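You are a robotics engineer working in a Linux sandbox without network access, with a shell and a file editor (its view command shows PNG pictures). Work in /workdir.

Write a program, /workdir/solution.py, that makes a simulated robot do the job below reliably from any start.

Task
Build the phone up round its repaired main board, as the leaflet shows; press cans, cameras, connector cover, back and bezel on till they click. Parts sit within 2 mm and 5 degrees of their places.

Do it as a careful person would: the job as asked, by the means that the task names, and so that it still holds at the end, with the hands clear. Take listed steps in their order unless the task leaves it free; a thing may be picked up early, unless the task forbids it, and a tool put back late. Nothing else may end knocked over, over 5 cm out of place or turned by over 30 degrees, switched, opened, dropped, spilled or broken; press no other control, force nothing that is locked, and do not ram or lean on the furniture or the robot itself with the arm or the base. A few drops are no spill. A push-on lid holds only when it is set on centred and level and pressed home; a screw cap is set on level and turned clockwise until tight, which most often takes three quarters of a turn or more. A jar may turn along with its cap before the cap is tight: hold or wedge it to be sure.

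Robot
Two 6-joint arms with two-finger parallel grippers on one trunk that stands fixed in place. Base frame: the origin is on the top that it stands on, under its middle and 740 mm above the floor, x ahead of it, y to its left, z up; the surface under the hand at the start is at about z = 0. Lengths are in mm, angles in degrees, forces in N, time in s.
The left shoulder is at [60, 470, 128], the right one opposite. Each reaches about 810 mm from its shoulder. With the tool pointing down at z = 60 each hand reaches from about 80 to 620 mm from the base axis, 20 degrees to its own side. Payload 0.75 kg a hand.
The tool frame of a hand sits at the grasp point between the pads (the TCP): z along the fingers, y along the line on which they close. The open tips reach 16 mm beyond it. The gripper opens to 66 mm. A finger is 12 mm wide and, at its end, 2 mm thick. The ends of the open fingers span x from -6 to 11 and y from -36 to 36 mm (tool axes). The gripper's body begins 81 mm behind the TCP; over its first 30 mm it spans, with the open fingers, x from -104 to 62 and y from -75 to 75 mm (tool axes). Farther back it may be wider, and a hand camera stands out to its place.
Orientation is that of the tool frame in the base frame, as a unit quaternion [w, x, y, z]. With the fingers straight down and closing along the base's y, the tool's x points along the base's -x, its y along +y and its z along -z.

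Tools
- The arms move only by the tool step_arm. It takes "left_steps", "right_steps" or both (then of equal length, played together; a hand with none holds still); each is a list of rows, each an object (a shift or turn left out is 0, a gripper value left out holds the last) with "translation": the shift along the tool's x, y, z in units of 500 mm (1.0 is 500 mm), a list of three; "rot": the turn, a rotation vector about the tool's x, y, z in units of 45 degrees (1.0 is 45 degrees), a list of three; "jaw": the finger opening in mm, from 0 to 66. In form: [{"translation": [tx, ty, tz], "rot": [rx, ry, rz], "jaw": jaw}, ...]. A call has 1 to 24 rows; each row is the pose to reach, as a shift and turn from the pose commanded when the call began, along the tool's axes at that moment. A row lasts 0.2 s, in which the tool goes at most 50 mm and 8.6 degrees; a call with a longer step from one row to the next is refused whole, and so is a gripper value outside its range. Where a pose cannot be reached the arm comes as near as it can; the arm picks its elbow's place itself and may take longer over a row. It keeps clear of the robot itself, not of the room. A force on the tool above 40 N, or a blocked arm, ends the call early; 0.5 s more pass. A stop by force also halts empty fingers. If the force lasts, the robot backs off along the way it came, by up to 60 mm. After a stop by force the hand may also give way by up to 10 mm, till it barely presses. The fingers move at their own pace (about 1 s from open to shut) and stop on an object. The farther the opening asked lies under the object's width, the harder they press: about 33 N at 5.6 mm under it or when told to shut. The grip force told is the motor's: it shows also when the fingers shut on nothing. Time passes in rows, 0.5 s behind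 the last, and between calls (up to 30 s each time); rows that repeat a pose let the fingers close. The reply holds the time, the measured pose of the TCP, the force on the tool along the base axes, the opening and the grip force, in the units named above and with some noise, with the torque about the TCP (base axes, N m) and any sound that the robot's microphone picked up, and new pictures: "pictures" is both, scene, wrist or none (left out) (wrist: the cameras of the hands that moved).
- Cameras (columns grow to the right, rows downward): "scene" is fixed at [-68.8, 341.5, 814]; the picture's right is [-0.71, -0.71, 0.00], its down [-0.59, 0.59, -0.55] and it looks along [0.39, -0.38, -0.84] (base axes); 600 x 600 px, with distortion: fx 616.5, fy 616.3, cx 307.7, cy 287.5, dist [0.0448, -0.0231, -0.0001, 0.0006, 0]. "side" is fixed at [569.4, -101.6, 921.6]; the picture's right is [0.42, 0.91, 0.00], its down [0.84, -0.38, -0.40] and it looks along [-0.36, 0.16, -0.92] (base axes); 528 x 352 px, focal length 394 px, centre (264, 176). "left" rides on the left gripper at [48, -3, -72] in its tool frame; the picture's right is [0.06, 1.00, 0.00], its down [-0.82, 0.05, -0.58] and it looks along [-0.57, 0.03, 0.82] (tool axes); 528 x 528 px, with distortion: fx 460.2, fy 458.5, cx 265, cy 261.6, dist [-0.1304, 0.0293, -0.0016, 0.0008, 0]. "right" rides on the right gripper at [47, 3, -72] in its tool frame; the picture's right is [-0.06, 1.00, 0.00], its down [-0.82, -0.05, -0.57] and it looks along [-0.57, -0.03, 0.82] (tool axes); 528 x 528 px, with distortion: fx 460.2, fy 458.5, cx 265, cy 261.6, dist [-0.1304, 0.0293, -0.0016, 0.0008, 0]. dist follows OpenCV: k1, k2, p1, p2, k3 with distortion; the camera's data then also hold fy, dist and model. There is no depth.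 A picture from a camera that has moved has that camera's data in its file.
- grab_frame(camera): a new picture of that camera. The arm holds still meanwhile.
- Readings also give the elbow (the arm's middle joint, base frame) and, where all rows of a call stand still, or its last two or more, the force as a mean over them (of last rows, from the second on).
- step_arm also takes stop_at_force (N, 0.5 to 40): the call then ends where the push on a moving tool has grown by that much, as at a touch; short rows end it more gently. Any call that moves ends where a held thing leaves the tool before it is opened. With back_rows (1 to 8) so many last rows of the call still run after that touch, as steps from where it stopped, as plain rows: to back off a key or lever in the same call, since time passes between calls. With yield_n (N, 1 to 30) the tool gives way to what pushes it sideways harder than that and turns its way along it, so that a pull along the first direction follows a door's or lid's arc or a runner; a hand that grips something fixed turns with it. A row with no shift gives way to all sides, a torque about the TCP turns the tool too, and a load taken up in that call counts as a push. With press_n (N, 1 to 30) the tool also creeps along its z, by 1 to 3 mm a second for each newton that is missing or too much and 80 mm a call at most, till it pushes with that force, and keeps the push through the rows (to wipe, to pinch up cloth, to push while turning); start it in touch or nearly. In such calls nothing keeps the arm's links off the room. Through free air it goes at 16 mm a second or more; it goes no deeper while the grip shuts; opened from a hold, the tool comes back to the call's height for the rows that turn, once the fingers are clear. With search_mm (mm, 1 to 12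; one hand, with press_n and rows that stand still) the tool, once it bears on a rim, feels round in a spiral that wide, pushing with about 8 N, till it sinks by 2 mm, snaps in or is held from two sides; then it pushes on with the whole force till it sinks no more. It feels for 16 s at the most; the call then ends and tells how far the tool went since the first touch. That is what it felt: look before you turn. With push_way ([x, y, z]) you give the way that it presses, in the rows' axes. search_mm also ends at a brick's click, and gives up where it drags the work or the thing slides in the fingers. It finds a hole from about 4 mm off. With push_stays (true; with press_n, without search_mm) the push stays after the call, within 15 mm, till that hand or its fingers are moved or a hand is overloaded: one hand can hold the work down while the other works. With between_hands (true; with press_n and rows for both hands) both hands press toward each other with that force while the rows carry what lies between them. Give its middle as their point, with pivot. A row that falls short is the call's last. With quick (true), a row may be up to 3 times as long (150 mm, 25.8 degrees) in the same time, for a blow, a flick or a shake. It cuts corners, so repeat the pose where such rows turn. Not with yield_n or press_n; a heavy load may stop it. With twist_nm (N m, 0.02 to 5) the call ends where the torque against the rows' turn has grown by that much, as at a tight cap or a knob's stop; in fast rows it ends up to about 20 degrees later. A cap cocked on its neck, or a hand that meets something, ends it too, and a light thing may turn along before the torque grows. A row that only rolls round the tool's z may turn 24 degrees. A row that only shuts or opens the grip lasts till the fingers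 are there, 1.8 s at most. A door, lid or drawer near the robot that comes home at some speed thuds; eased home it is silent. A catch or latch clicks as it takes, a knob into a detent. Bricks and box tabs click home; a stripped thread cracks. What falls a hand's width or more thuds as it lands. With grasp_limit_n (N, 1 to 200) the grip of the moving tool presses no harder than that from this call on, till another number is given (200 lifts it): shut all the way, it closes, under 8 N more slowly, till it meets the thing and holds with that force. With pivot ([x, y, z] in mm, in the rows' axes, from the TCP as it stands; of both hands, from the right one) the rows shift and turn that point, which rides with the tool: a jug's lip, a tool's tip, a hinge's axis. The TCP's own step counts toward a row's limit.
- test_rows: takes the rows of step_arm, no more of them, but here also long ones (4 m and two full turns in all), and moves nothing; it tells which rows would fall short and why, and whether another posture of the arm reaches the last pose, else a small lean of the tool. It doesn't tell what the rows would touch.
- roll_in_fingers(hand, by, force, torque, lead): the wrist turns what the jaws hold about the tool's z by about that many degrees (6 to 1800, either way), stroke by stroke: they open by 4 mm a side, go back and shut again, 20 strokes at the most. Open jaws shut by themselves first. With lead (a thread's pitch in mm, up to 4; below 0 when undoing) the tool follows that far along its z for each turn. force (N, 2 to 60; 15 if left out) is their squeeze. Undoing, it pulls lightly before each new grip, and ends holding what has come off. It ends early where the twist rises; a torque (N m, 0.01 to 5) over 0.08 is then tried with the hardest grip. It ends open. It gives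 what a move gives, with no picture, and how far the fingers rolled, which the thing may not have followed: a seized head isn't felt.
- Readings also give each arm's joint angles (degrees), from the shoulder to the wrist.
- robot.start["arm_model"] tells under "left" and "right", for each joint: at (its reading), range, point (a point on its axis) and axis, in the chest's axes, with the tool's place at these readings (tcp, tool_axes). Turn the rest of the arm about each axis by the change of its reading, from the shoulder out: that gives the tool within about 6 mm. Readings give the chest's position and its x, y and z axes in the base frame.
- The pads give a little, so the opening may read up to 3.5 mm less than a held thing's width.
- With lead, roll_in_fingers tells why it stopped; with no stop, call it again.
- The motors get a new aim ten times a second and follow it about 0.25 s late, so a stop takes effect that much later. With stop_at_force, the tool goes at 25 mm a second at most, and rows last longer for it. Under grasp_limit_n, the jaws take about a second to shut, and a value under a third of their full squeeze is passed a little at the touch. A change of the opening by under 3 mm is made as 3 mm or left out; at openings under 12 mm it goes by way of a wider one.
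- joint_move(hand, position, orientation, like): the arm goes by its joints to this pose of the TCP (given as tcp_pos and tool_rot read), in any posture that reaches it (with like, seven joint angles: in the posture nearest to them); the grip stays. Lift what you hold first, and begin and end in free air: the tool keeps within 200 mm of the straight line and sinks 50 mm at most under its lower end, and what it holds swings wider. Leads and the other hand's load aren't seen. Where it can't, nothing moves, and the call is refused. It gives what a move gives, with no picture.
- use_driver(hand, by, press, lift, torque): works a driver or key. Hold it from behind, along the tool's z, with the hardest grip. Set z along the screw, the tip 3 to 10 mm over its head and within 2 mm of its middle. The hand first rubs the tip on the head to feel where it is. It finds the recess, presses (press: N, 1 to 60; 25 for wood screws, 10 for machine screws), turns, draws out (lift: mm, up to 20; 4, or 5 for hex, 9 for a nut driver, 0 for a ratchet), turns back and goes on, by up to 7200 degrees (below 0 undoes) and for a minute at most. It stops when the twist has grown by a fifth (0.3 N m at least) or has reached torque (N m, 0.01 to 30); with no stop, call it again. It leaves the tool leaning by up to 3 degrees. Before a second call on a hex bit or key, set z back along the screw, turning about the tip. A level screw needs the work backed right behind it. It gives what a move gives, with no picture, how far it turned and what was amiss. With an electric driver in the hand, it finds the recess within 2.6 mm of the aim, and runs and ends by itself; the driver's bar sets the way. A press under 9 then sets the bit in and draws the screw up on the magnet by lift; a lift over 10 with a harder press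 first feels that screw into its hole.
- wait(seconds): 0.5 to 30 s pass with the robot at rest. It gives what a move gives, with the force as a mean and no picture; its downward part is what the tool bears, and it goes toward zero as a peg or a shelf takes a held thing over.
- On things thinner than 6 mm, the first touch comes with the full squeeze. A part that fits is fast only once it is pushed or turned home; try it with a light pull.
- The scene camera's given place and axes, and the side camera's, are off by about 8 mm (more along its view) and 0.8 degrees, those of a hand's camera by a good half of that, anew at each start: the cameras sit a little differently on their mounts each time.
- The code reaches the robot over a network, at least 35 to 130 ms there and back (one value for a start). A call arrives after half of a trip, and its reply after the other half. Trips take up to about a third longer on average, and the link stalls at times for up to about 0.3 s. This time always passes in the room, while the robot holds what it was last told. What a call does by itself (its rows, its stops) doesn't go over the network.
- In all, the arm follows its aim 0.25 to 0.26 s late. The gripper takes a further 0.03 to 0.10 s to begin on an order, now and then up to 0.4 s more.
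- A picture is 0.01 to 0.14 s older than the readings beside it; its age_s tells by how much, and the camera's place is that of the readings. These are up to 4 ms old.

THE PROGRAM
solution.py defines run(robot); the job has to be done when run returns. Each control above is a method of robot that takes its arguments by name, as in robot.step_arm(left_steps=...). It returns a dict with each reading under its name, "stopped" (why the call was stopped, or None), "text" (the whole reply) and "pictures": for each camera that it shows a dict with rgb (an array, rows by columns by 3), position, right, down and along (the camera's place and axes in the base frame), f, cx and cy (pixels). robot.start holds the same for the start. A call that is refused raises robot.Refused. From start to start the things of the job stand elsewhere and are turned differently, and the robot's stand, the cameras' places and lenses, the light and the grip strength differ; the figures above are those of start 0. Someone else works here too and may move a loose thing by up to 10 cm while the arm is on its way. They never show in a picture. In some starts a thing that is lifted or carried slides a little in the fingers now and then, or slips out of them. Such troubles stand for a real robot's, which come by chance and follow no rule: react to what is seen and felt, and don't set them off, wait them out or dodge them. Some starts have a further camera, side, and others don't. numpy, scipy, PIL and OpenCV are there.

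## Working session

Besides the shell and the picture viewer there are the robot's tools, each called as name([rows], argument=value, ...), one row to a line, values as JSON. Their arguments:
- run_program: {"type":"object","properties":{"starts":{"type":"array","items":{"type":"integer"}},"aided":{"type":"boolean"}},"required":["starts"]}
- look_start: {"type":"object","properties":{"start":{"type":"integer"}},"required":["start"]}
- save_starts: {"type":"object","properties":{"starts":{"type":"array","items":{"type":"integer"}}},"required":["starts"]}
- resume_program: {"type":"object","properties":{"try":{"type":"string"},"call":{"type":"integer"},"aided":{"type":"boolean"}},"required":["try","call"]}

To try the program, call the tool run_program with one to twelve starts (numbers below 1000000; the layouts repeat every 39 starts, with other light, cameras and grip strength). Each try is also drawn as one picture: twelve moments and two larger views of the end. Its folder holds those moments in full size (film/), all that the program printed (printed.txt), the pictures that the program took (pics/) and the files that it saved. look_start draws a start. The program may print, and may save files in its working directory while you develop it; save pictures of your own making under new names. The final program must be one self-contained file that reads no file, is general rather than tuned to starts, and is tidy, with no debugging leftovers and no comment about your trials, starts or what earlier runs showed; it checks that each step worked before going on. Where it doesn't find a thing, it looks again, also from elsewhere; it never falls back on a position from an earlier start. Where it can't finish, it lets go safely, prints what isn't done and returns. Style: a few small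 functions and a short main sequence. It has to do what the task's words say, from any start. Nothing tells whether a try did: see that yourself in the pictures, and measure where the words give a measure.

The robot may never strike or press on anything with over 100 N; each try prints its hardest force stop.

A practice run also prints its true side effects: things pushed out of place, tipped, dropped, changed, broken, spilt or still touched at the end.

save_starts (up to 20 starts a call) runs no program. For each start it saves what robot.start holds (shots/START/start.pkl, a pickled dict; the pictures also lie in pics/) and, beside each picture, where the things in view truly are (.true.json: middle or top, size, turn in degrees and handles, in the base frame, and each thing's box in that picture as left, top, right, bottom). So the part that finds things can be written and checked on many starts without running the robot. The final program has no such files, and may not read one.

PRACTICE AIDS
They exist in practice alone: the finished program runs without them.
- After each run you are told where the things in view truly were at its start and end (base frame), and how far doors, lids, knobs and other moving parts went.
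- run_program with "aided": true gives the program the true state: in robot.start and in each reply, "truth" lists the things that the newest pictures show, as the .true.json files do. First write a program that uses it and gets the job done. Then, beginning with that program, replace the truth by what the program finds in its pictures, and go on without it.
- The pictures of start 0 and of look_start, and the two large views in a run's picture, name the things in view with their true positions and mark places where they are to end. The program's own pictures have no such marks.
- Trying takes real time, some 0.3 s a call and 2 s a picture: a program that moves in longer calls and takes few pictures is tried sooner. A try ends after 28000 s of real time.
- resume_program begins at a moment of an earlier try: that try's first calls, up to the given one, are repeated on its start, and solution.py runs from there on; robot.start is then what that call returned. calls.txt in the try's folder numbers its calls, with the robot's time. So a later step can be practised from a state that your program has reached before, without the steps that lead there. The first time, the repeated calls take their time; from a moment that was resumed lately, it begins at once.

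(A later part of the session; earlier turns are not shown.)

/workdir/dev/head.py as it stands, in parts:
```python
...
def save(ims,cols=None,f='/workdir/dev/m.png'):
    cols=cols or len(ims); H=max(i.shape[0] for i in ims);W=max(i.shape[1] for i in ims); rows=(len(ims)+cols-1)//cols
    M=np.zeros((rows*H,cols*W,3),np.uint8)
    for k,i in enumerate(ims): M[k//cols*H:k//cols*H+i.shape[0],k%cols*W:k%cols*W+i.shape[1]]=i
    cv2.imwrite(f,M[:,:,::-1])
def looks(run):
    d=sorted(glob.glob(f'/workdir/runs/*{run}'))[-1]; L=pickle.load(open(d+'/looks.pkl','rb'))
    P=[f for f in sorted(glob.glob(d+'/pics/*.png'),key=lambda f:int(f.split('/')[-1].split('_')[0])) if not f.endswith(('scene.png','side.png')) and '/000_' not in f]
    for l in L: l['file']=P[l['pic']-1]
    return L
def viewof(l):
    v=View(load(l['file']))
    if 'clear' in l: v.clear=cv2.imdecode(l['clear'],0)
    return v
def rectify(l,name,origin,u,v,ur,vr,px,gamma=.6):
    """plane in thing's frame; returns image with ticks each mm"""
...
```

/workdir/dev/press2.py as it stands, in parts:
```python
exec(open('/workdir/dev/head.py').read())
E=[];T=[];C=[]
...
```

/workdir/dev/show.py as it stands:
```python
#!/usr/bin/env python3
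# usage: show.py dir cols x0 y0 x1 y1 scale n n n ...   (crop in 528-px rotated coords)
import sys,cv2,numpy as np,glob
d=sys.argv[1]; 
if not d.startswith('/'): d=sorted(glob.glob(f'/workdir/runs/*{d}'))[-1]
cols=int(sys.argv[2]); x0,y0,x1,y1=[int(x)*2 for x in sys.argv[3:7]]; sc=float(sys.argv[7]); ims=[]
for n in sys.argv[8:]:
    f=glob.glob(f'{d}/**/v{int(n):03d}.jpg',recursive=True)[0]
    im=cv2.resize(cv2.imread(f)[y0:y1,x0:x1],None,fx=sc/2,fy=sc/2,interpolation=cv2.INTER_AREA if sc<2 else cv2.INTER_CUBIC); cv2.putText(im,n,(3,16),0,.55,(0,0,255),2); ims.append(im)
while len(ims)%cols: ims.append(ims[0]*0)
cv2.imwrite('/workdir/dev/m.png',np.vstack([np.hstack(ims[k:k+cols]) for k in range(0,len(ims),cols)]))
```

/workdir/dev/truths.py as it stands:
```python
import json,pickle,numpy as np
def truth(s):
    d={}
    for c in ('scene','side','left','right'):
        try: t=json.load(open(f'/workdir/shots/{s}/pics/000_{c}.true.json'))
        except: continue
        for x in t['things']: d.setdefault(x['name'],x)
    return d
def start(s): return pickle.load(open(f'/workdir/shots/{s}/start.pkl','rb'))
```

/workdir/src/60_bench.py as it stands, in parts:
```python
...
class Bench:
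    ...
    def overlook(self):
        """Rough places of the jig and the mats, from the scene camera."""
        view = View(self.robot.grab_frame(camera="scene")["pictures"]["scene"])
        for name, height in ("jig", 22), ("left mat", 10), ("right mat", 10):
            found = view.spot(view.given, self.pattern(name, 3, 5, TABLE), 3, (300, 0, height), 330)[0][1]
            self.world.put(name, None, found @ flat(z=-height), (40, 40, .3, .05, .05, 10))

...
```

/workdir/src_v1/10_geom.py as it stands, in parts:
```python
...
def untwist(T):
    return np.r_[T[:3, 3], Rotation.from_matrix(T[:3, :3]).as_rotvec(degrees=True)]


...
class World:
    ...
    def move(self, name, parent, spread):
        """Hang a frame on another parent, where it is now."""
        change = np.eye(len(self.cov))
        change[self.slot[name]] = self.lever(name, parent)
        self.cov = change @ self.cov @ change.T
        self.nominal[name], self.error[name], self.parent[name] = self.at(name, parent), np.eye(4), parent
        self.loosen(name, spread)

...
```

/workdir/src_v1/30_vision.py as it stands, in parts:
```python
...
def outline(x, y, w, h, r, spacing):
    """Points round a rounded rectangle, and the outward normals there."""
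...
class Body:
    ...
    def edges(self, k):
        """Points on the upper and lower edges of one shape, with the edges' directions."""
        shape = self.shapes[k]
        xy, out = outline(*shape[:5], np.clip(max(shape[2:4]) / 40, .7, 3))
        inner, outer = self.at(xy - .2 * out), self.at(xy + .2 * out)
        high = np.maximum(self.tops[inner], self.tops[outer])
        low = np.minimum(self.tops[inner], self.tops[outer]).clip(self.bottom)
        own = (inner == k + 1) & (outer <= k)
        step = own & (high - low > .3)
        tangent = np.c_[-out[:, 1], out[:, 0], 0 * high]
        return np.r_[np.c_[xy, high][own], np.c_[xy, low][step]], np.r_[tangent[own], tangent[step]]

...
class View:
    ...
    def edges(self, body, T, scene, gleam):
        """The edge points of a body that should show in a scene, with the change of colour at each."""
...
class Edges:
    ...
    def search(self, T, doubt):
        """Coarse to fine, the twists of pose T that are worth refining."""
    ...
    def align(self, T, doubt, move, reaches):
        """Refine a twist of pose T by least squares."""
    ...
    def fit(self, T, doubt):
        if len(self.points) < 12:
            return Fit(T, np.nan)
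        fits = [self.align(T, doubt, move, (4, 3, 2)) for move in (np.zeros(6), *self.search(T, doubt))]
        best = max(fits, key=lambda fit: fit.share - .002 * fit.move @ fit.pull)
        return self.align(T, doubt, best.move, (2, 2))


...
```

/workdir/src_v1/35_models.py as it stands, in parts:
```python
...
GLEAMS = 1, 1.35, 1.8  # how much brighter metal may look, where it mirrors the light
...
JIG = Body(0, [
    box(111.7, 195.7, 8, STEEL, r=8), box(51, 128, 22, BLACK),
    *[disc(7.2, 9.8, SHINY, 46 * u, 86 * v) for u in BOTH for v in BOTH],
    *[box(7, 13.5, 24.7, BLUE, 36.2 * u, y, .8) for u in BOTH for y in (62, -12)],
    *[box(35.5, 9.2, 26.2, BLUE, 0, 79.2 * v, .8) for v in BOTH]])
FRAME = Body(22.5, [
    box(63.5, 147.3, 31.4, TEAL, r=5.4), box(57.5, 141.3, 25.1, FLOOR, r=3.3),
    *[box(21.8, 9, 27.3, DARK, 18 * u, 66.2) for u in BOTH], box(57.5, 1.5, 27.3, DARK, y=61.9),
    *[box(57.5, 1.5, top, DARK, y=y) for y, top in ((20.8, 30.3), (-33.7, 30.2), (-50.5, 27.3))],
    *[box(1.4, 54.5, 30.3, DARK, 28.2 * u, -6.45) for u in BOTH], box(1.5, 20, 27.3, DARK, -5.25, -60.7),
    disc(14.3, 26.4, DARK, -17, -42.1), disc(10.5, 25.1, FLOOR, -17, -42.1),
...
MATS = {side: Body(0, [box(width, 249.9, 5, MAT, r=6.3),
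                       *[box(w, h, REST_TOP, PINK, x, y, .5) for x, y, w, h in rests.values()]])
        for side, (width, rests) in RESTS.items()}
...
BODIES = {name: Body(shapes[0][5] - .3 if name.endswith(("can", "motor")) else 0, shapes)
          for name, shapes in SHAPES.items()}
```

View /workdir/dev/m.png

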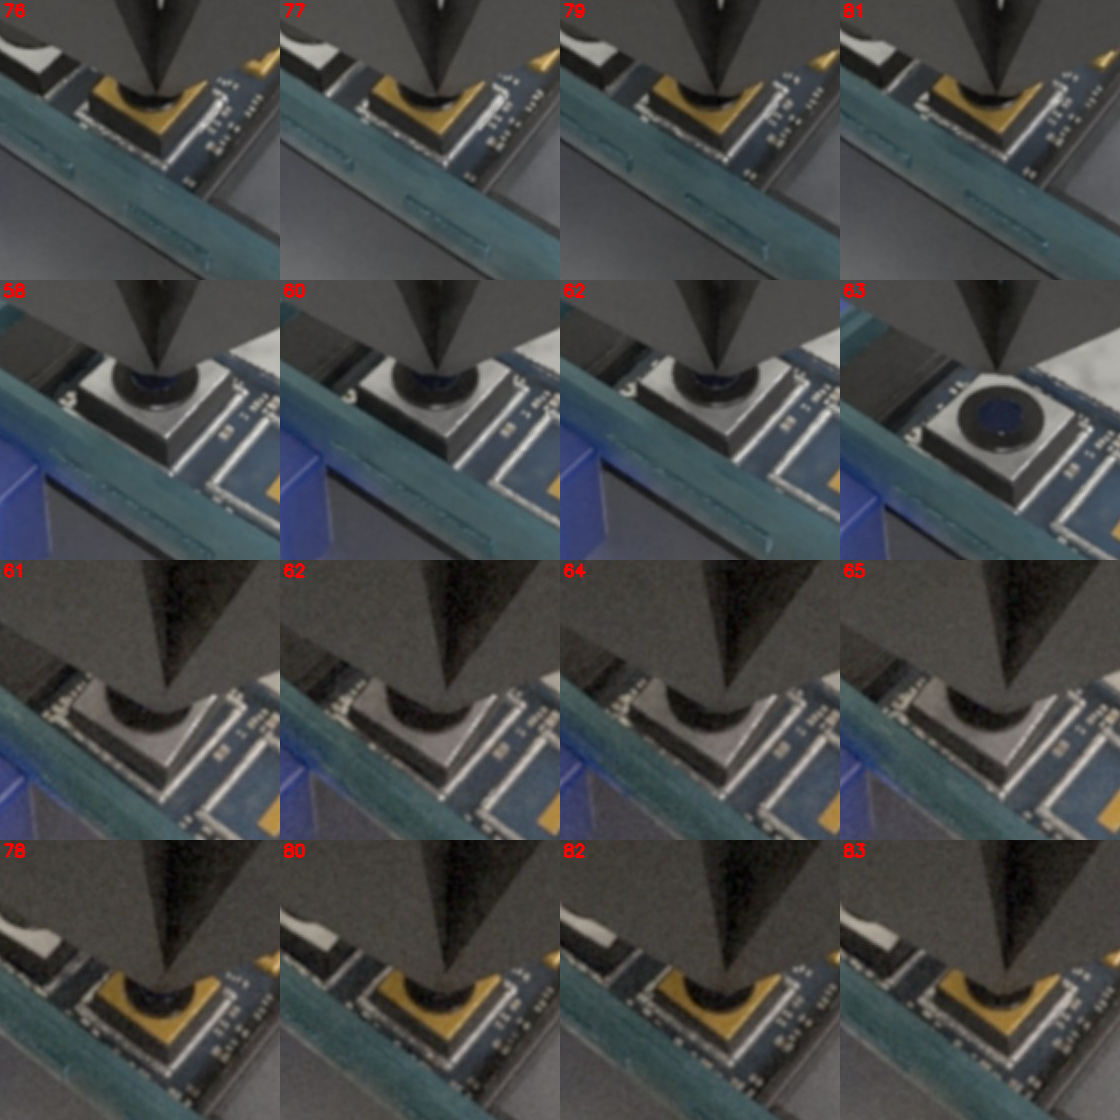

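```bash
cd /workdir && awk '/kept small can/,/kept large camera/' runs/032_start14/full.txt | grep -v -E "truth|snap" | cut -c1-190 | head -70; python dev/show.py 032_start14 4 174 260 354 440 1.7 32 33 34 35 36 37 40 41
```

```text
== kept small can at t= 151.9
  v032 left mat         n 216 share 0.77 [ 0.12 -0.06 -0.39 -0.06  0.01  0.04] sd [0.46 0.56 0.56 0.12] 0.1s g0
  v032 small can        n  58 share 0.57 [-0.13  0.46  0.    0.01 -0.01  0.02] sd [1.66 1.66 0.17 2.92] 0.2s g0
  v033 left mat         n 190 share 0.81 [ 0.06  0.11  0.04  0.01 -0.03  0.01] sd [0.2  0.19 0.22 0.09] 0.0s g0
  v033 small can        n  60 share 0.63 [ 0.04 -0.03  0.01 -0.01 -0.   -0.16] sd [0.19 0.11 0.15 0.89] 0.0s g0
  settle True 4s [ -1.68   0.75 -11.65   0.07   0.36   0.01] -> [ 0.07  0.14 -0.31  0.01  0.24 -0.08]
  v034 left mat         n 201 share 0.79 [ 0.08 -0.04  0.05 -0.01 -0.03 -0.01] sd [0.17 0.16 0.18 0.08] 0.0s g0
  v034 small can        n  60 share 0.47 [ 0.   -0.03  0.01 -0.01 -0.03  0.07] sd [0.17 0.08 0.14 0.68] 0.0s g0
  settle True 0s [ 0.17 -0.   -0.24 -0.12  0.17  0.01] -> [ 0.17 -0.   -0.24 -0.12  0.17  0.01]
  v035 left mat         n 191 share 0.83 [-0.01  0.02  0.02  0.   -0.01  0.01] sd [0.15 0.14 0.15 0.07] 0.0s g0
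  v035 small can        n  58 share 0.47 [-2.03  0.12 -0.03  0.02 -0.1  -0.5 ] sd [0.62 0.6  0.14 1.61] 0.1s g2
  v036 left mat         n 215 share 0.65 [-0.04 -0.08 -0.16 -0.02  0.02  0.  ] sd [0.17 0.17 0.19 0.07] 0.0s g0
  v036 small can        n  22 share 0.59 [ 0.03  0.    0.02 -0.02 -0.08  0.03] sd [0.21 0.22 0.17 1.2 ] 0.0s g1
  v036 small can        n  22 share 0.61 [ 0.   -0.    0.08 -0.23 -0.01  0.06] sd [0.29 0.3  1.51 1.3 ] 0.1s g1
  ok held small can 13.7 [ 2.58 -1.28  1.17] tilt 24
  v037 jig              n 154 share 0.93 [-0.04  0.53  0.55  0.07 -0.03  0.01] sd [0.47 0.48 0.74 0.1 ] 0.2s g0
  v037 frame            n 219 share 0.62 [ 0.   -0.11  0.03  0.01  0.   -0.21] sd [0.31 0.25 0.19 0.26] 0.1s g0
  v037 main board       n 318 share 0.74 [-0.03 -0.   -0.01 -0.01  0.01  0.04] sd [0.26 0.23 0.16 0.3 ] 0.1s g0
  v037 small can        n  45 share 0.43 [-0.    0.01 -0.01  0.05  0.12 -0.14] sd [0.2  0.22 0.16 1.12] 0.0s g0
  v037 small can        n  45 share 0.44 [ 0.01  0.01 -0.02  0.25  0.61 -0.07] sd [0.28 0.3  1.51 1.23] 0.1s g0
  v038 jig              n  61 share 0.92 [ 0.07 -0.14 -0.04 -0.02 -0.   -0.01] sd [0.21 0.18 0.22 0.08] 0.1s g0
  v038 frame            n 216 share 0.62 [-0.03 -0.07  0.08 -0.   -0.    0.03] sd [0.18 0.11 0.18 0.13] 0.1s g1
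  v038 main board       n 411 share 0.73 [ 0.04 -0.04  0.02  0.01  0.    0.04] sd [0.14 0.08 0.13 0.19] 0.1s g0
  v038 small can        n  58 share 0.51 [-0.03  0.06 -0.02  0.03 -0.14 -0.3 ] sd [0.2  0.22 0.16 1.12] 0.0s g2
  v038 small can        n  58 share 0.62 [-0.01  0.05 -0.12 -0.12 -1.01 -0.06] sd [0.28 0.3  1.51 1.23] 0.1s g2
  settle True 9s [-0.68 -0.91 -9.1   0.13  0.35  0.39] -> [ 0.22 -0.47  0.85  0.15 -0.02 -0.24]
  v039 jig              n  26 share 0.98 [-0.01 -0.12 -0.1  -0.02  0.01 -0.01] sd [0.19 0.17 0.2  0.08] 0.0s g2
  v039 frame            n 154 share 0.68 [ 0.03  0.06 -0.08  0.   -0.01 -0.  ] sd [0.17 0.11 0.16 0.11] 0.0s g1
  v039 main board       n 428 share 0.69 [-0.02  0.01  0.02 -0.02 -0.01 -0.03] sd [0.12 0.06 0.11 0.14] 0.1s g0
  v039 small can        n  58 share 0.62 [-0.02  0.   -0.   -0.03 -0.27  0.04] sd [0.19 0.16 0.16 0.97] 0.0s g1
  v039 small can        n  57 share 0.64 [-0.01  0.01 -0.05 -0.3  -0.89  0.05] sd [0.28 0.26 1.51 1.09] 0.1s g2
  settle True 3s [ 0.16 -0.49 -0.34  0.41 -0.03 -0.31] -> [ 0.07  0.01 -0.06  0.52  0.31  0.1 ]
  v040 jig              n  25 share 0.90 [-0.01 -0.12 -0.08 -0.02  0.01 -0.  ] sd [0.18 0.15 0.17 0.08] 0.1s g2
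  v040 frame            n 154 share 0.65 [ 0.01 -0.19  0.11 -0.01 -0.    0.04] sd [0.15 0.11 0.14 0.1 ] 0.0s g2
  v040 main board       n 424 share 0.41 [-0.04 -0.04 -0.   -0.   -0.03  0.03] sd [0.11 0.05 0.11 0.11] 0.1s g0
  v040 small can        n  57 share 0.41 [-0.02 -0.   -0.   -0.   -0.17  0.04] sd [0.19 0.14 0.16 0.87] 0.0s g2
  v040 small can        n  57 share 0.63 [-0.02 -0.    0.16 -0.28 -1.87  0.08] sd [0.28 0.24 1.51 1.01] 0.2s g2
  settle True 6s [ 0.24 -0.35  0.01  0.52  0.16 -0.  ] -> [ 0.24 -0.04  0.04  0.68  0.13 -0.05]
  v041 jig              n 155 share 0.92 [ 0.15  0.12  0.19  0.03 -0.01 -0.01] sd [0.21 0.18 0.21 0.08] 0.1s g0
  v041 frame            n 228 share 0.67 [ 0.14  0.03 -0.02  0.   -0.   -0.06] sd [0.24 0.22 0.13 0.22] 0.1s g2
  v041 main board       n 223 share 0.66 [ 0.16 -0.03 -0.   -0.   -0.01 -0.  ] sd [0.23 0.21 0.12 0.24] 0.1s g1
  v041 small can        n  65 share 0.94 [ 1.45 -1.42  1.09  0.38  0.17  0.14] sd [0.71 0.7  0.71 2.01] 0.1s g2
BAD placed small can drop 2.0 [ 2.65 -1.33  1.16] [ 0.24 -0.04  0.04  0.68  0.13 -0.05] True [ 1.43 -1.41  1.09  0.39  0.17  0.16]
  v042 jig              n 112 share 0.93 [-0.19 -0.08 -0.2  -0.01  0.06  0.  ] sd [0.35 0.36 0.39 0.11] 0.2s g0
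  v042 frame            n 231 share 0.63 [-0.01 -0.04  0.02 -0.    0.    0.02] sd [0.17 0.17 0.18 0.13] 0.1s g1
  v042 main board       n 264 share 0.68 [-0.   -0.01 -0.   -0.02 -0.    0.01] sd [0.15 0.13 0.15 0.2 ] 0.1s g0
  v042 small can        n  80 share 0.94 [ 0.42 -0.03 -0.41 -0.39  0.78  0.04] sd [0.37 0.11 0.42 0.75] 0.0s g2
  settle True 10s [-0.51  0.29 -9.8   0.37  0.07  0.14] -> [-0.09  0.3  -0.36  0.57  0.19 -0.28]
  v push 4 [-0.55  0.86 -0.53] [1.0, -0.7, 4.1]
  v push 8 [-0.67  1.42 -0.88] [-4.4, 7.8, 8.4]
  v push 12 [-0.72  1.5  -1.02] [1.1, -1.5, 14.1]
  v push 16 [-0.91  1.81 -1.03] [6.5, -11.2, 19.6]
  v push 20 [-0.8   2.12 -0.94] [9.1, -12.6, 21.9]
  !! t=237.1 stopped in row 3 (left hand): the force on the tool passed its limit at 40 N (the readings []
  press stopped in row 3 (left hand): the force on the tool passed its limit at 40 N (the readings are from after the stop)
  v048 jig              n 111 share 0.95 [ 0.2  -0.19  0.03 -0.04 -0.02  0.01] sd [0.24 0.21 0.26 0.09] 0.1s g0
  v048 frame            n 244 share 0.67 [ 0.03 -0.08  0.   -0.01 -0.    0.01] sd [0.52 0.52 0.15 0.71] 0.2s g2
  v048 main board       n 370 share 0.63 [-0.55 -0.05  0.   -0.01 -0.    0.07] sd [0.52 0.51 0.13 0.73] 0.2s g1
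  v048 small can        n  82 share 0.36 [-0.61 -0.5  -1.54 -0.01 -0.03  0.14] sd [0.53 0.52 0.73 0.94] 0.1s g1
BAD pressed small can 24 q2 59 lean 29 [-0.8   2.12 -0.94] False [ 1.84 -1.43  0.68  0.01  0.94  0.18]
== kept large camera at t= 245.4
```

View /workdir/dev/m.png

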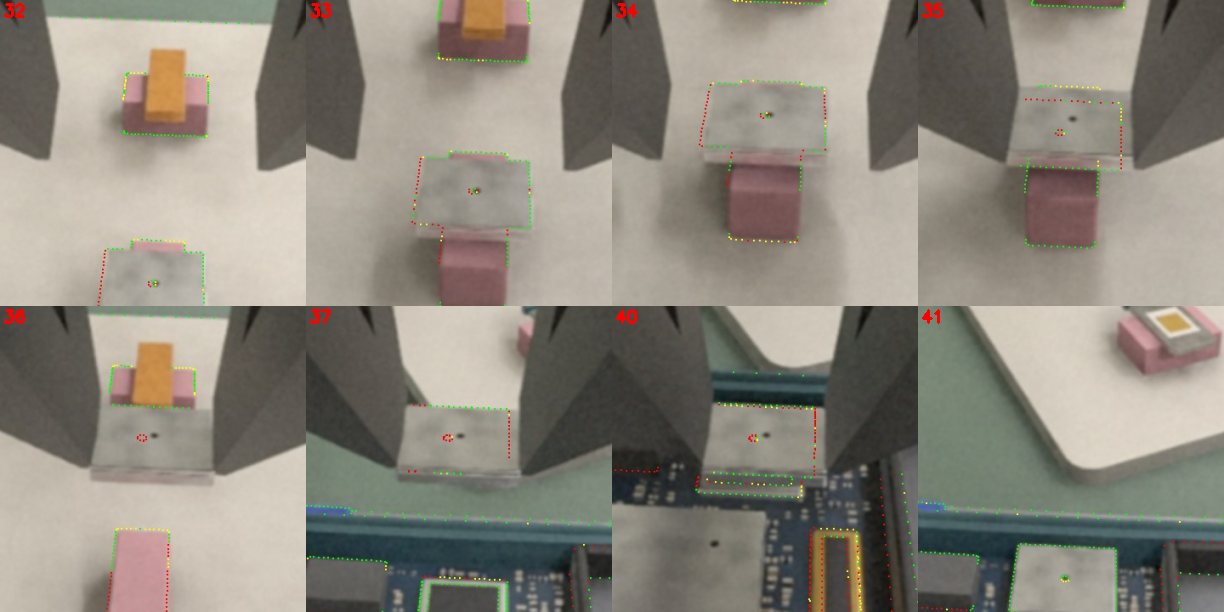

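```bash
cd /workdir && cat > dev/fit1.py <<'EOF'
exec(open('/workdir/dev/head.py').read())
BOD={'jig':JIG,'frame':FRAME,'left mat':MATS['left'],'right mat':MATS['right'],**BODIES}
L=looks(sys.argv[1]); name=sys.argv[2]; ims=[]
for no in map(int,sys.argv[3:]):
    l=[l for l in L if l['no']==no and l['name']==name][0]; v=viewof(l); T=l['scene'][name]
    scene=[(BOD[o],P) for o,P in l['scene'].items()]
    for g in GLEAMS:
        e=v.edges(BOD[name],T,scene,g)
        if len(e.points)<12: print(no,g,'few',len(e.points)); continue
        fits=[e.align(T,l['doubt'],m,(4,3,2)) for m in (np.zeros(6),*e.search(T,l['doubt']))]
        print(no,g,len(e.points),[(round(f.share,2),f.move[[0,1,5]]) for f in fits])
    ims.append(rectify(l,name,(0,0,BOD[name].tops.max()),(1,0,0),(0,1,0),(-12,12),(-12,12),14,1))
save(ims)
EOF
python dev/fit1.py 032_start14 "small can" 32 33 34 35
```

```text
32 1 58 [(np.float64(0.52), array([-0.08,  0.01, -0.37])), (np.float64(0.57), array([-0.12,  0.45, -0.06])), (np.float64(0.57), array([-0.12,  0.45, -0.02])), (np.float64(0.57), array([-0.12,  0.46,  0.07]))]
32 1.35 32 [(np.float64(0.55), array([ 0.18,  0.04, -0.25])), (np.float64(0.55), array([ 0.19,  0.05, -0.26])), (np.float64(0.55), array([ 0.18,  0.05, -0.33])), (np.float64(0.54), array([ 0.19,  0.09, -0.25]))]
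32 1.8 82 [(np.float64(0.54), array([0.15, 0.06, 0.85])), (np.float64(0.55), array([-1.7 ,  0.04,  0.85])), (np.float64(0.55), array([-1.7 ,  0.04,  0.87])), (np.float64(0.55), array([-1.7 ,  0.04,  0.83]))]
33 1 60 [(np.float64(0.62), array([ 0.04, -0.03, -0.14]))]
33 1.35 30 [(np.float64(0.42), array([-0.02, -0.01,  0.05]))]
33 1.8 82 [(np.float64(0.22), array([-0.02, -0.  ,  0.08]))]
34 1 60 [(np.float64(0.5), array([ 0.  , -0.03,  0.07]))]
34 1.35 30 [(np.float64(0.32), array([ 0.01, -0.  , -0.01]))]
34 1.8 82 [(np.float64(0.14), array([ 0.01, -0.  , -0.03]))]
35 1 36 [(np.float64(0.23), array([ 0.24, -0.01,  0.07])), (np.float64(0.39), array([ 0.18, -0.05,  0.11])), (np.float64(0.4), array([ 0.16, -0.12,  0.17])), (np.float64(0.41), array([ 0.21, -0.03,  0.05]))]
35 1.35 30 [(np.float64(0.36), array([-0.19,  0.04, -0.17])), (np.float64(0.46), array([-1.86,  0.16,  0.11])), (np.float64(0.46), array([-1.86,  0.16,  0.11])), (np.float64(0.46), array([-1.87,  0.16,  0.11]))]
35 1.8 58 [(np.float64(0.31), array([-0.21,  0.07, -0.42])), (np.float64(0.48), array([-2.03,  0.14, -0.49])), (np.float64(0.49), array([-2.03,  0.15, -0.49])), (np.float64(0.47), array([-2.03,  0.14, -0.49]))]
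```

View /workdir/dev/m.png

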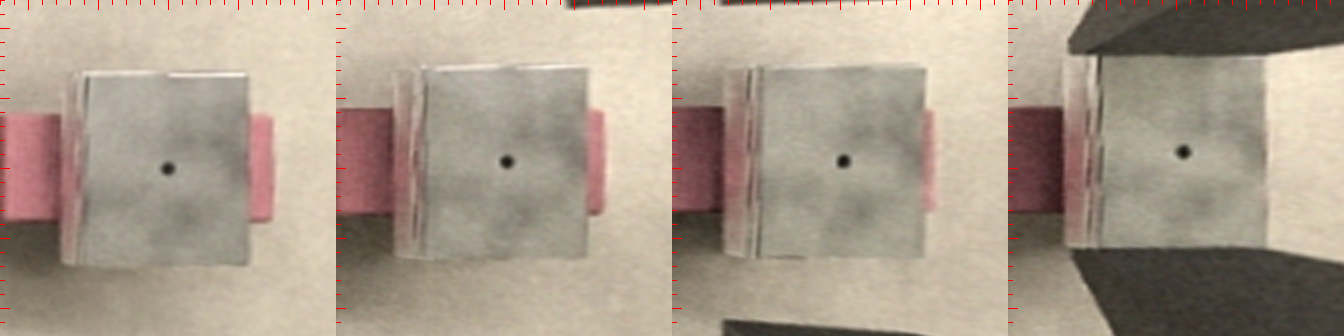

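```bash
cd /workdir && python - <<'EOF'
p='src/30_vision.py'; s=open(p).read()
s=s.replace("xy, out = outline(*shape[:5], np.clip(max(shape[2:4]) / 40, .7, 3))","size = max(shape[2:4])\n        xy, out = outline(*shape[:5], np.clip(size / 40, min(size / 8, .7), 3))")
open(p,'w').write(s)
EOF
cat > dev/fit2.py <<'EOF'
exec(open('/workdir/dev/head.py').read())
BOD={'jig':JIG,'frame':FRAME,'left mat':MATS['left'],'right mat':MATS['right'],**BODIES}
res=[]
for d in sorted(glob.glob('/workdir/runs/03[12]_*')+glob.glob('/workdir/runs/029_*')):
    L=looks(d.split('/')[-1])
    for l in L:
        name=l['name']
        if name not in sys.argv[1:] or 'doubt' not in l: continue
        v=viewof(l); T=l['scene'][name]; scene=[(BOD[o],P) for o,P in l['scene'].items()]
        f=max((v.edges(BOD[name],T,scene,g).fit(T,l['doubt']) for g in GLEAMS),key=lambda f:np.nan_to_num(f.share))
        dd=untwist(inv(l['pose'])@f.pose); res.append((l['share'],f.share))
        if norm(dd[:3])>.4 or f.share<.55: print(d[-11:],l['no'],name,'%.2f -> %.2f'%(l['share'],f.share),dd)
r=np.array(res); print(len(r),np.nanmean(r,0),np.nanpercentile(r,5,0))
EOF
python dev/fit2.py "small can" "large can"
```

```text
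/029_start1 33 small can 0.43 -> 0.58 [ 0.11  0.01  2.33  0.22  0.07 -0.12]
029_start14 21 large can 0.24 -> 0.27 [ 0.    0.    0.   -0.   -0.01  0.01]
029_start14 33 small can 0.18 -> 0.14 [ 0. -0.  0.  0. -0. -0.]
029_start14 33 small can 0.64 -> 0.94 [-0.    0.09  0.53 -0.93 -0.95  0.14]
029_start14 34 small can 0.40 -> 0.36 [-0.   -0.02  0.    0.01  0.03  0.01]
029_start14 35 small can 0.60 -> 0.51 [-0.    0.01  0.    0.01  0.02 -0.01]
029_start14 36 small can 0.58 -> 0.50 [ 0.   -0.01  0.   -0.    0.06  0.02]
029_start16 28 small can 0.54 -> 0.67 [ 0.16 -0.6  -0.01  0.    0.04 -0.05]
/029_start4 16 large can 0.59 -> 0.82 [ 0.1  -0.62  0.   -0.04  0.04 -0.28]
/029_start4 17 large can 0.32 -> 0.27 [-0.   -0.01  0.   -0.   -0.01  0.  ]
/029_start4 18 large can 0.46 -> 0.43 [ 0.02 -0.01 -0.    0.   -0.02  0.04]
/029_start4 28 small can 0.68 -> 0.68 [ 0.03 -0.4  -0.    0.01  0.    0.09]
/029_start4 30 small can 0.44 -> 0.44 [ 0. -0.  0. -0.  0. -0.]
/029_start5 28 small can 0.63 -> 0.72 [ 0.01 -0.53  0.   -0.   -0.01 -0.04]
/029_start5 30 small can 0.47 -> 0.46 [ 0.   -0.01 -0.    0.    0.    0.  ]
/029_start7 23 large can 0.18 -> 0.28 [-0.    0.    0.    0.02 -0.01  0.02]
/029_start7 24 large can 0.18 -> 0.25 [ 0.    0.   -0.    0.01 -0.01  0.  ]
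/029_start7 30 small can 0.49 -> 0.53 [-0.    0.01 -0.02 -0.    0.01 -0.01]
/029_start7 36 small can 0.31 -> 0.41 [ 0.  0.  0. -0.  0. -0.]
/029_start7 37 small can 0.40 -> 0.34 [-0.   -0.   -0.    0.01 -0.   -0.02]
/029_start7 39 small can 0.37 -> 0.40 [-0.09  0.26  0.09  0.03 -0.08 -0.02]
/031_start1 33 small can 0.34 -> 0.53 [-0.    0.01 -0.   -0.   -0.   -0.  ]
/031_start1 33 small can 0.39 -> 0.55 [ 0.11  0.01  2.37  0.13  0.11 -0.08]
/031_start1 34 small can 0.68 -> 0.67 [ 0.06  0.02  1.09 -0.04  0.81 -0.01]
/031_start1 35 small can 0.39 -> 0.32 [-0.   -0.    0.01  0.   -0.07  0.01]
/031_start1 36 small can 0.39 -> 0.33 [-0.01  0.    0.03  0.02 -0.16  0.  ]
031_start14 28 small can 0.61 -> 0.68 [ 0.12 -0.56 -0.    0.    0.01  0.89]
031_start14 31 small can 0.44 -> 0.88 [ 0.14  1.17  0.   -0.04  0.06  0.4 ]
031_start14 32 small can 0.61 -> 0.88 [ 0.03  1.16  0.01 -0.06  0.02  0.1 ]
031_start14 32 small can 0.63 -> 0.89 [-0.06  1.13  0.08 -0.36  0.09 -0.03]
031_start14 33 small can 0.58 -> 0.45 [-0.  0.  0.  0. -0. -0.]
031_start14 33 small can 0.56 -> 0.47 [ 0.   -0.01 -0.   -0.02  0.    0.  ]
031_start14 34 small can 0.34 -> 0.26 [ 0.    0.01  0.    0.01 -0.03 -0.02]
031_start14 34 small can 0.58 -> 0.38 [ 0.07 -0.02  2.41  0.14  0.59 -0.02]
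031_start14 35 small can 0.32 -> 0.24 [ 0.    0.    0.   -0.01 -0.01  0.  ]
031_start14 35 small can 0.59 -> 0.49 [ 0.   -0.01  0.   -0.03  0.01 -0.  ]
031_start14 36 small can 0.41 -> 0.39 [-0.   -0.01  0.    0.01 -0.03  0.  ]
031_start14 36 small can 0.61 -> 0.50 [-0.    0.   -0.    0.   -0.01 -0.01]
031_start20 17 large can 0.56 -> 0.77 [-0.   -0.47  0.01 -0.   -0.01 -0.02]
031_start20 18 large can 0.51 -> 0.49 [ 0.01 -0.01 -0.01  0.02 -0.01  0.04]
031_start20 19 large can 0.51 -> 0.54 [ 0.01 -0.03  0.01  0.02 -0.    0.03]
031_start20 29 small can 0.58 -> 0.64 [-0.02 -0.49 -0.    0.01  0.    0.32]
031_start20 30 small can 0.53 -> 0.54 [-0.   -0.02 -0.    0.    0.    0.01]
031_start20 31 small can 0.44 -> 0.43 [-0.   -0.01 -0.    0.   -0.    0.04]
/031_start5 16 large can 0.61 -> 0.78 [-0.   -0.47  0.01 -0.   -0.01  0.16]
/031_start5 18 large can 0.41 -> 0.40 [-0.   -0.02 -0.01 -0.   -0.01  0.01]
/031_start5 28 small can 0.63 -> 0.64 [-0.01 -0.45  0.    0.01 -0.01  0.22]
/031_start5 31 small can 0.71 -> 0.93 [ 0.08 -0.52 -0.    0.03  0.02 -0.45]
/031_start5 32 small can 0.70 -> 0.93 [ 0.07 -0.48  0.02  0.04  0.08 -0.11]
/031_start5 33 small can 0.49 -> 0.79 [ 0.02 -0.49  0.    0.02  0.   -0.02]
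/031_start5 33 small can 0.52 -> 0.80 [ 0.02 -0.42  0.03 -0.03  0.67  0.06]
/031_start5 34 small can 0.60 -> 0.75 [ 0.01 -0.41 -0.    0.01  0.02  0.01]
/031_start7 30 small can 0.53 -> 0.53 [-0.    0.   -0.02  0.    0.01 -0.05]
032_start14 32 small can 0.57 -> 0.70 [ 0.12 -0.39 -0.   -0.01  0.02 -0.09]
032_start14 34 small can 0.47 -> 0.48 [ 0.01 -0.    0.01  0.    0.   -0.02]
032_start14 35 small can 0.47 -> 0.88 [ 2.51 -1.2   0.03  0.01  0.11  0.21]
032_start14 36 small can 0.59 -> 0.34 [-0.    0.   -0.    0.02 -0.07 -0.06]
032_start14 36 small can 0.61 -> 0.39 [ 0.03  0.01  0.43 -0.47  4.01  0.12]
032_start14 37 small can 0.43 -> 0.31 [-0.  0.  0. -0. -0. -0.]
032_start14 37 small can 0.44 -> 0.50 [-0.01 -0.08 -0.56 -0.04 -0.5   0.1 ]
032_start14 38 small can 0.51 -> 0.41 [ 0. -0.  0. -0.  0.  0.]
032_start14 38 small can 0.62 -> 0.53 [-0.04 -0.03 -1.15  0.27  0.04 -0.  ]
032_start14 39 small can 0.62 -> 0.47 [-0. -0. -0.  0. -0.  0.]
032_start14 39 small can 0.64 -> 0.51 [-0.    0.01  0.   -0.02 -0.02  0.  ]
032_start14 40 small can 0.41 -> 0.34 [-0.  0.  0.  0.  0. -0.]
032_start14 40 small can 0.63 -> 0.52 [ 0.05 -0.    0.28  0.27  3.85 -0.08]
032_start14 48 small can 0.36 -> 0.58 [ 0.01 -0.83 -0.69  0.12 -0.06 -0.31]
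032_start19 31 small can 0.61 -> 0.74 [ 0.09 -0.46 -0.    0.01  0.03  0.1 ]
032_start20 16 large can 0.60 -> 0.77 [-0.08 -0.45  0.03  0.   -0.06 -0.14]
032_start20 21 large can 0.75 -> 0.78 [ 0.09 -0.03  0.39 -0.01  3.59  0.05]
032_start20 35 small can 0.43 -> 0.42 [-0.   -0.01 -0.    0.   -0.   -0.01]
497 [0.76 0.8 ] [0.44 0.44]
```

```bash
cd /workdir && python dev/show.py 031_start1 5 194 290 334 410 1.8 32 33 34 35 36 && cp dev/m.png dev/m1.png && python dev/show.py 031_start14 5 194 290 334 410 1.8 32 33 34 35 36 && cp dev/m.png dev/m2.png && python dev/show.py 029_start14 5 194 290 334 410 1.8 32 33 34 35 36 && python -c "
import cv2,numpy as np
cv2.imwrite('/workdir/dev/m.png',np.vstack([cv2.imread('/workdir/dev/m1.png'),cv2.imread('/workdir/dev/m2.png'),cv2.imread('/workdir/dev/m.png')]))"; for r in 031_start1 031_start14 029_start14; do grep -E "v03[1-7] small can|slid|placed small can" runs/$r/full.txt | cut -c1-150; done
```

```text
  v031 small can        n  22 share 0.87 [-0.09  0.29 -0.   -0.02 -0.01  0.66] sd [0.61 0.61 0.15 2.17] 0.1s g0
  v032 small can        n  34 share 0.92 [ 0.    0.02  0.01 -0.03 -0.1   0.1 ] sd [0.16 0.19 0.18 1.09] 0.0s g0
  v033 small can        n  42 share 0.34 [ 0.01  0.01  0.    0.   -0.03 -0.02] sd [0.12 0.13 0.17 0.83] 0.0s g0
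  v033 small can        n  42 share 0.39 [-0.09 -0.   -2.26 -0.21 -0.75  0.09] sd [0.23 0.24 1.51 0.97] 0.1s g0
  v034 small can        n  24 share 0.44 [ 0.01  0.01 -0.    0.    0.04 -0.03] sd [0.12 0.13 0.17 0.83] 0.0s g1
  v034 small can        n  21 share 0.68 [-0.04  0.   -1.14  0.05 -0.42 -0.02] sd [0.23 0.24 1.51 0.97] 0.1s g2
  slid small can [-0.04  0.   -1.14  0.05 -0.42 -0.02]
  v035 small can        n  41 share 0.39 [-0.   -0.    0.01  0.03 -0.05 -0.01] sd [0.23 0.18 0.56 0.89] 0.0s g2
  v035 small can        n  41 share 0.85 [-0.08 -0.04  1.07 -0.45 -4.31  0.18] sd [0.3  0.27 1.6  1.02] 0.1s g2
  v036 small can        n  41 share 0.39 [-0.   -0.    0.01 -0.11 -0.03  0.05] sd [0.23 0.18 0.56 0.89] 0.0s g2
  v036 small can        n  41 share 0.86 [-0.08 -0.04  1.06 -0.36 -4.36  0.14] sd [0.3  0.27 1.6  1.02] 0.1s g2
  v037 small can        n  82 share 0.90 [ 0.2   0.95  0.25 -0.25  0.22 -0.53] sd [0.73 0.73 0.71 2.01] 0.1s g0
  ok placed small can drop 2.1 [ 0.1  -0.06  0.2 ] [ 0.07 -0.09  0.63  0.06  0.2   0.02] True [ 0.18  0.87  0.25 -0.24  0.22 -0.56]
  v031 small can        n  35 share 0.44 [ 0.07 -0.01  0.01  0.01 -0.06 -0.16] sd [0.62 0.61 0.14 1.65] 0.1s g0
  v032 small can        n  49 share 0.61 [ 0.08 -0.05  0.01  0.   -0.23 -0.01] sd [0.63 0.61 0.17 1.68] 0.1s g0
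  v032 small can        n  49 share 0.63 [-0.01 -0.03  0.1  -0.1  -0.51  0.05] sd [0.66 0.65 1.51 1.75] 0.1s g0
  v033 small can        n  56 share 0.58 [-0.02 -0.03 -0.01  0.01  0.1  -0.09] sd [0.22 0.32 0.17 1.21] 0.0s g0
  v033 small can        n  56 share 0.56 [ 0.   -0.05 -0.06  0.    0.18 -0.02] sd [0.3  0.38 1.51 1.31] 0.1s g0
  v034 small can        n  54 share 0.34 [ 0.    0.   -0.    0.    0.03 -0.01] sd [0.21 0.21 0.17 1.05] 0.0s g0
  v034 small can        n  35 share 0.58 [-0.04  0.01 -2.12 -0.26 -0.65  0.05] sd [0.29 0.29 1.51 1.16] 0.2s g1
  slid small can [-0.04  0.01 -2.12 -0.26 -0.65  0.05]
  v035 small can        n  59 share 0.32 [-0.    0.01 -0.01 -0.01  0.06 -0.01] sd [0.29 0.26 0.38 1.11] 0.1s g1
  v035 small can        n  57 share 0.59 [0.03 0.04 2.26 0.14 1.48 0.07] sd [0.35 0.33 1.55 1.21] 0.2s g2
  v036 small can        n  59 share 0.41 [ 0.    0.   -0.03  0.1   0.16 -0.02] sd [0.29 0.26 0.38 1.11] 0.0s g1
  v036 small can        n  57 share 0.61 [ 0.03 -0.02  2.22  0.07  1.75  0.05] sd [0.35 0.33 1.55 1.21] 0.1s g2
  v037 small can        n  66 share 0.93 [ 0.27 -0.21  0.16  0.68  0.21 -4.04] sd [0.71 0.7  0.71 2.01] 0.1s g2
BAD placed small can drop 1.2 [0.57 1.31 3.42] [ 0.13 -0.02 -0.37  0.15  0.41 -0.19] True [ 0.27 -0.19  0.16  0.68  0.2  -4.  ]
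  slid main board [ 0.11 -0.03 -0.64 -0.19  2.6   0.04]
  slid large can [-0.02  0.01 -2.79 -0.23  3.1   0.03]
  v031 small can        n  20 share 0.77 [ 0.55  0.03  0.01  0.01 -0.03 -0.12] sd [0.62 0.61 0.14 1.65] 0.1s g0
  v032 small can        n  34 share 0.83 [-0.02  0.01  0.01  0.04 -0.29 -0.22] sd [0.26 0.22 0.17 1.41] 0.0s g0
  v033 small can        n  42 share 0.18 [-0.   -0.    0.   -0.   -0.01  0.03] sd [0.21 0.16 0.16 1.16] 0.0s g2
  v033 small can        n  36 share 0.64 [-0.03 -0.02 -2.28  0.67  0.93 -0.12] sd [0.29 0.26 1.51 1.26] 0.1s g0
  slid small can [-0.03 -0.02 -2.28  0.67  0.93 -0.12]
  v034 small can        n  44 share 0.40 [ 0.   -0.01  0.01  0.15 -0.02 -0.04] sd [0.29 0.21 0.25 1.22] 0.0s g2
  v034 small can        n  44 share 0.78 [ 0.01  0.07  0.38 -0.86  3.46  0.06] sd [0.35 0.29 1.52 1.32] 0.1s g2
  v035 small can        n  44 share 0.60 [ 0.   -0.    0.02  0.09 -0.11 -0.02] sd [0.29 0.21 0.25 1.22] 0.0s g1
  v035 small can        n  41 share 0.92 [ 0.01  0.1   0.31 -0.05  3.41 -0.02] sd [0.35 0.29 1.52 1.32] 0.1s g2
  v036 small can        n  41 share 0.58 [-0.   -0.    0.    0.01 -0.07 -0.  ] sd [0.29 0.18 0.24 1.19] 0.0s g2
  v036 small can        n  41 share 0.85 [ 0.01  0.05  0.23 -0.09  2.61  0.  ] sd [0.35 0.27 1.52 1.29] 0.2s g2
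  v037 small can        n  66 share 0.96 [ 0.48  0.33  0.39  0.11  0.14 -1.36] sd [0.72 0.7  0.71 2.01] 0.1s g2
  ok placed small can drop 1.2 [-0.1   0.19  3.32] [-0.02  0.04  0.03  0.17  0.33  0.06] True [ 0.46  0.33  0.39  0.11  0.14 -1.35]
```

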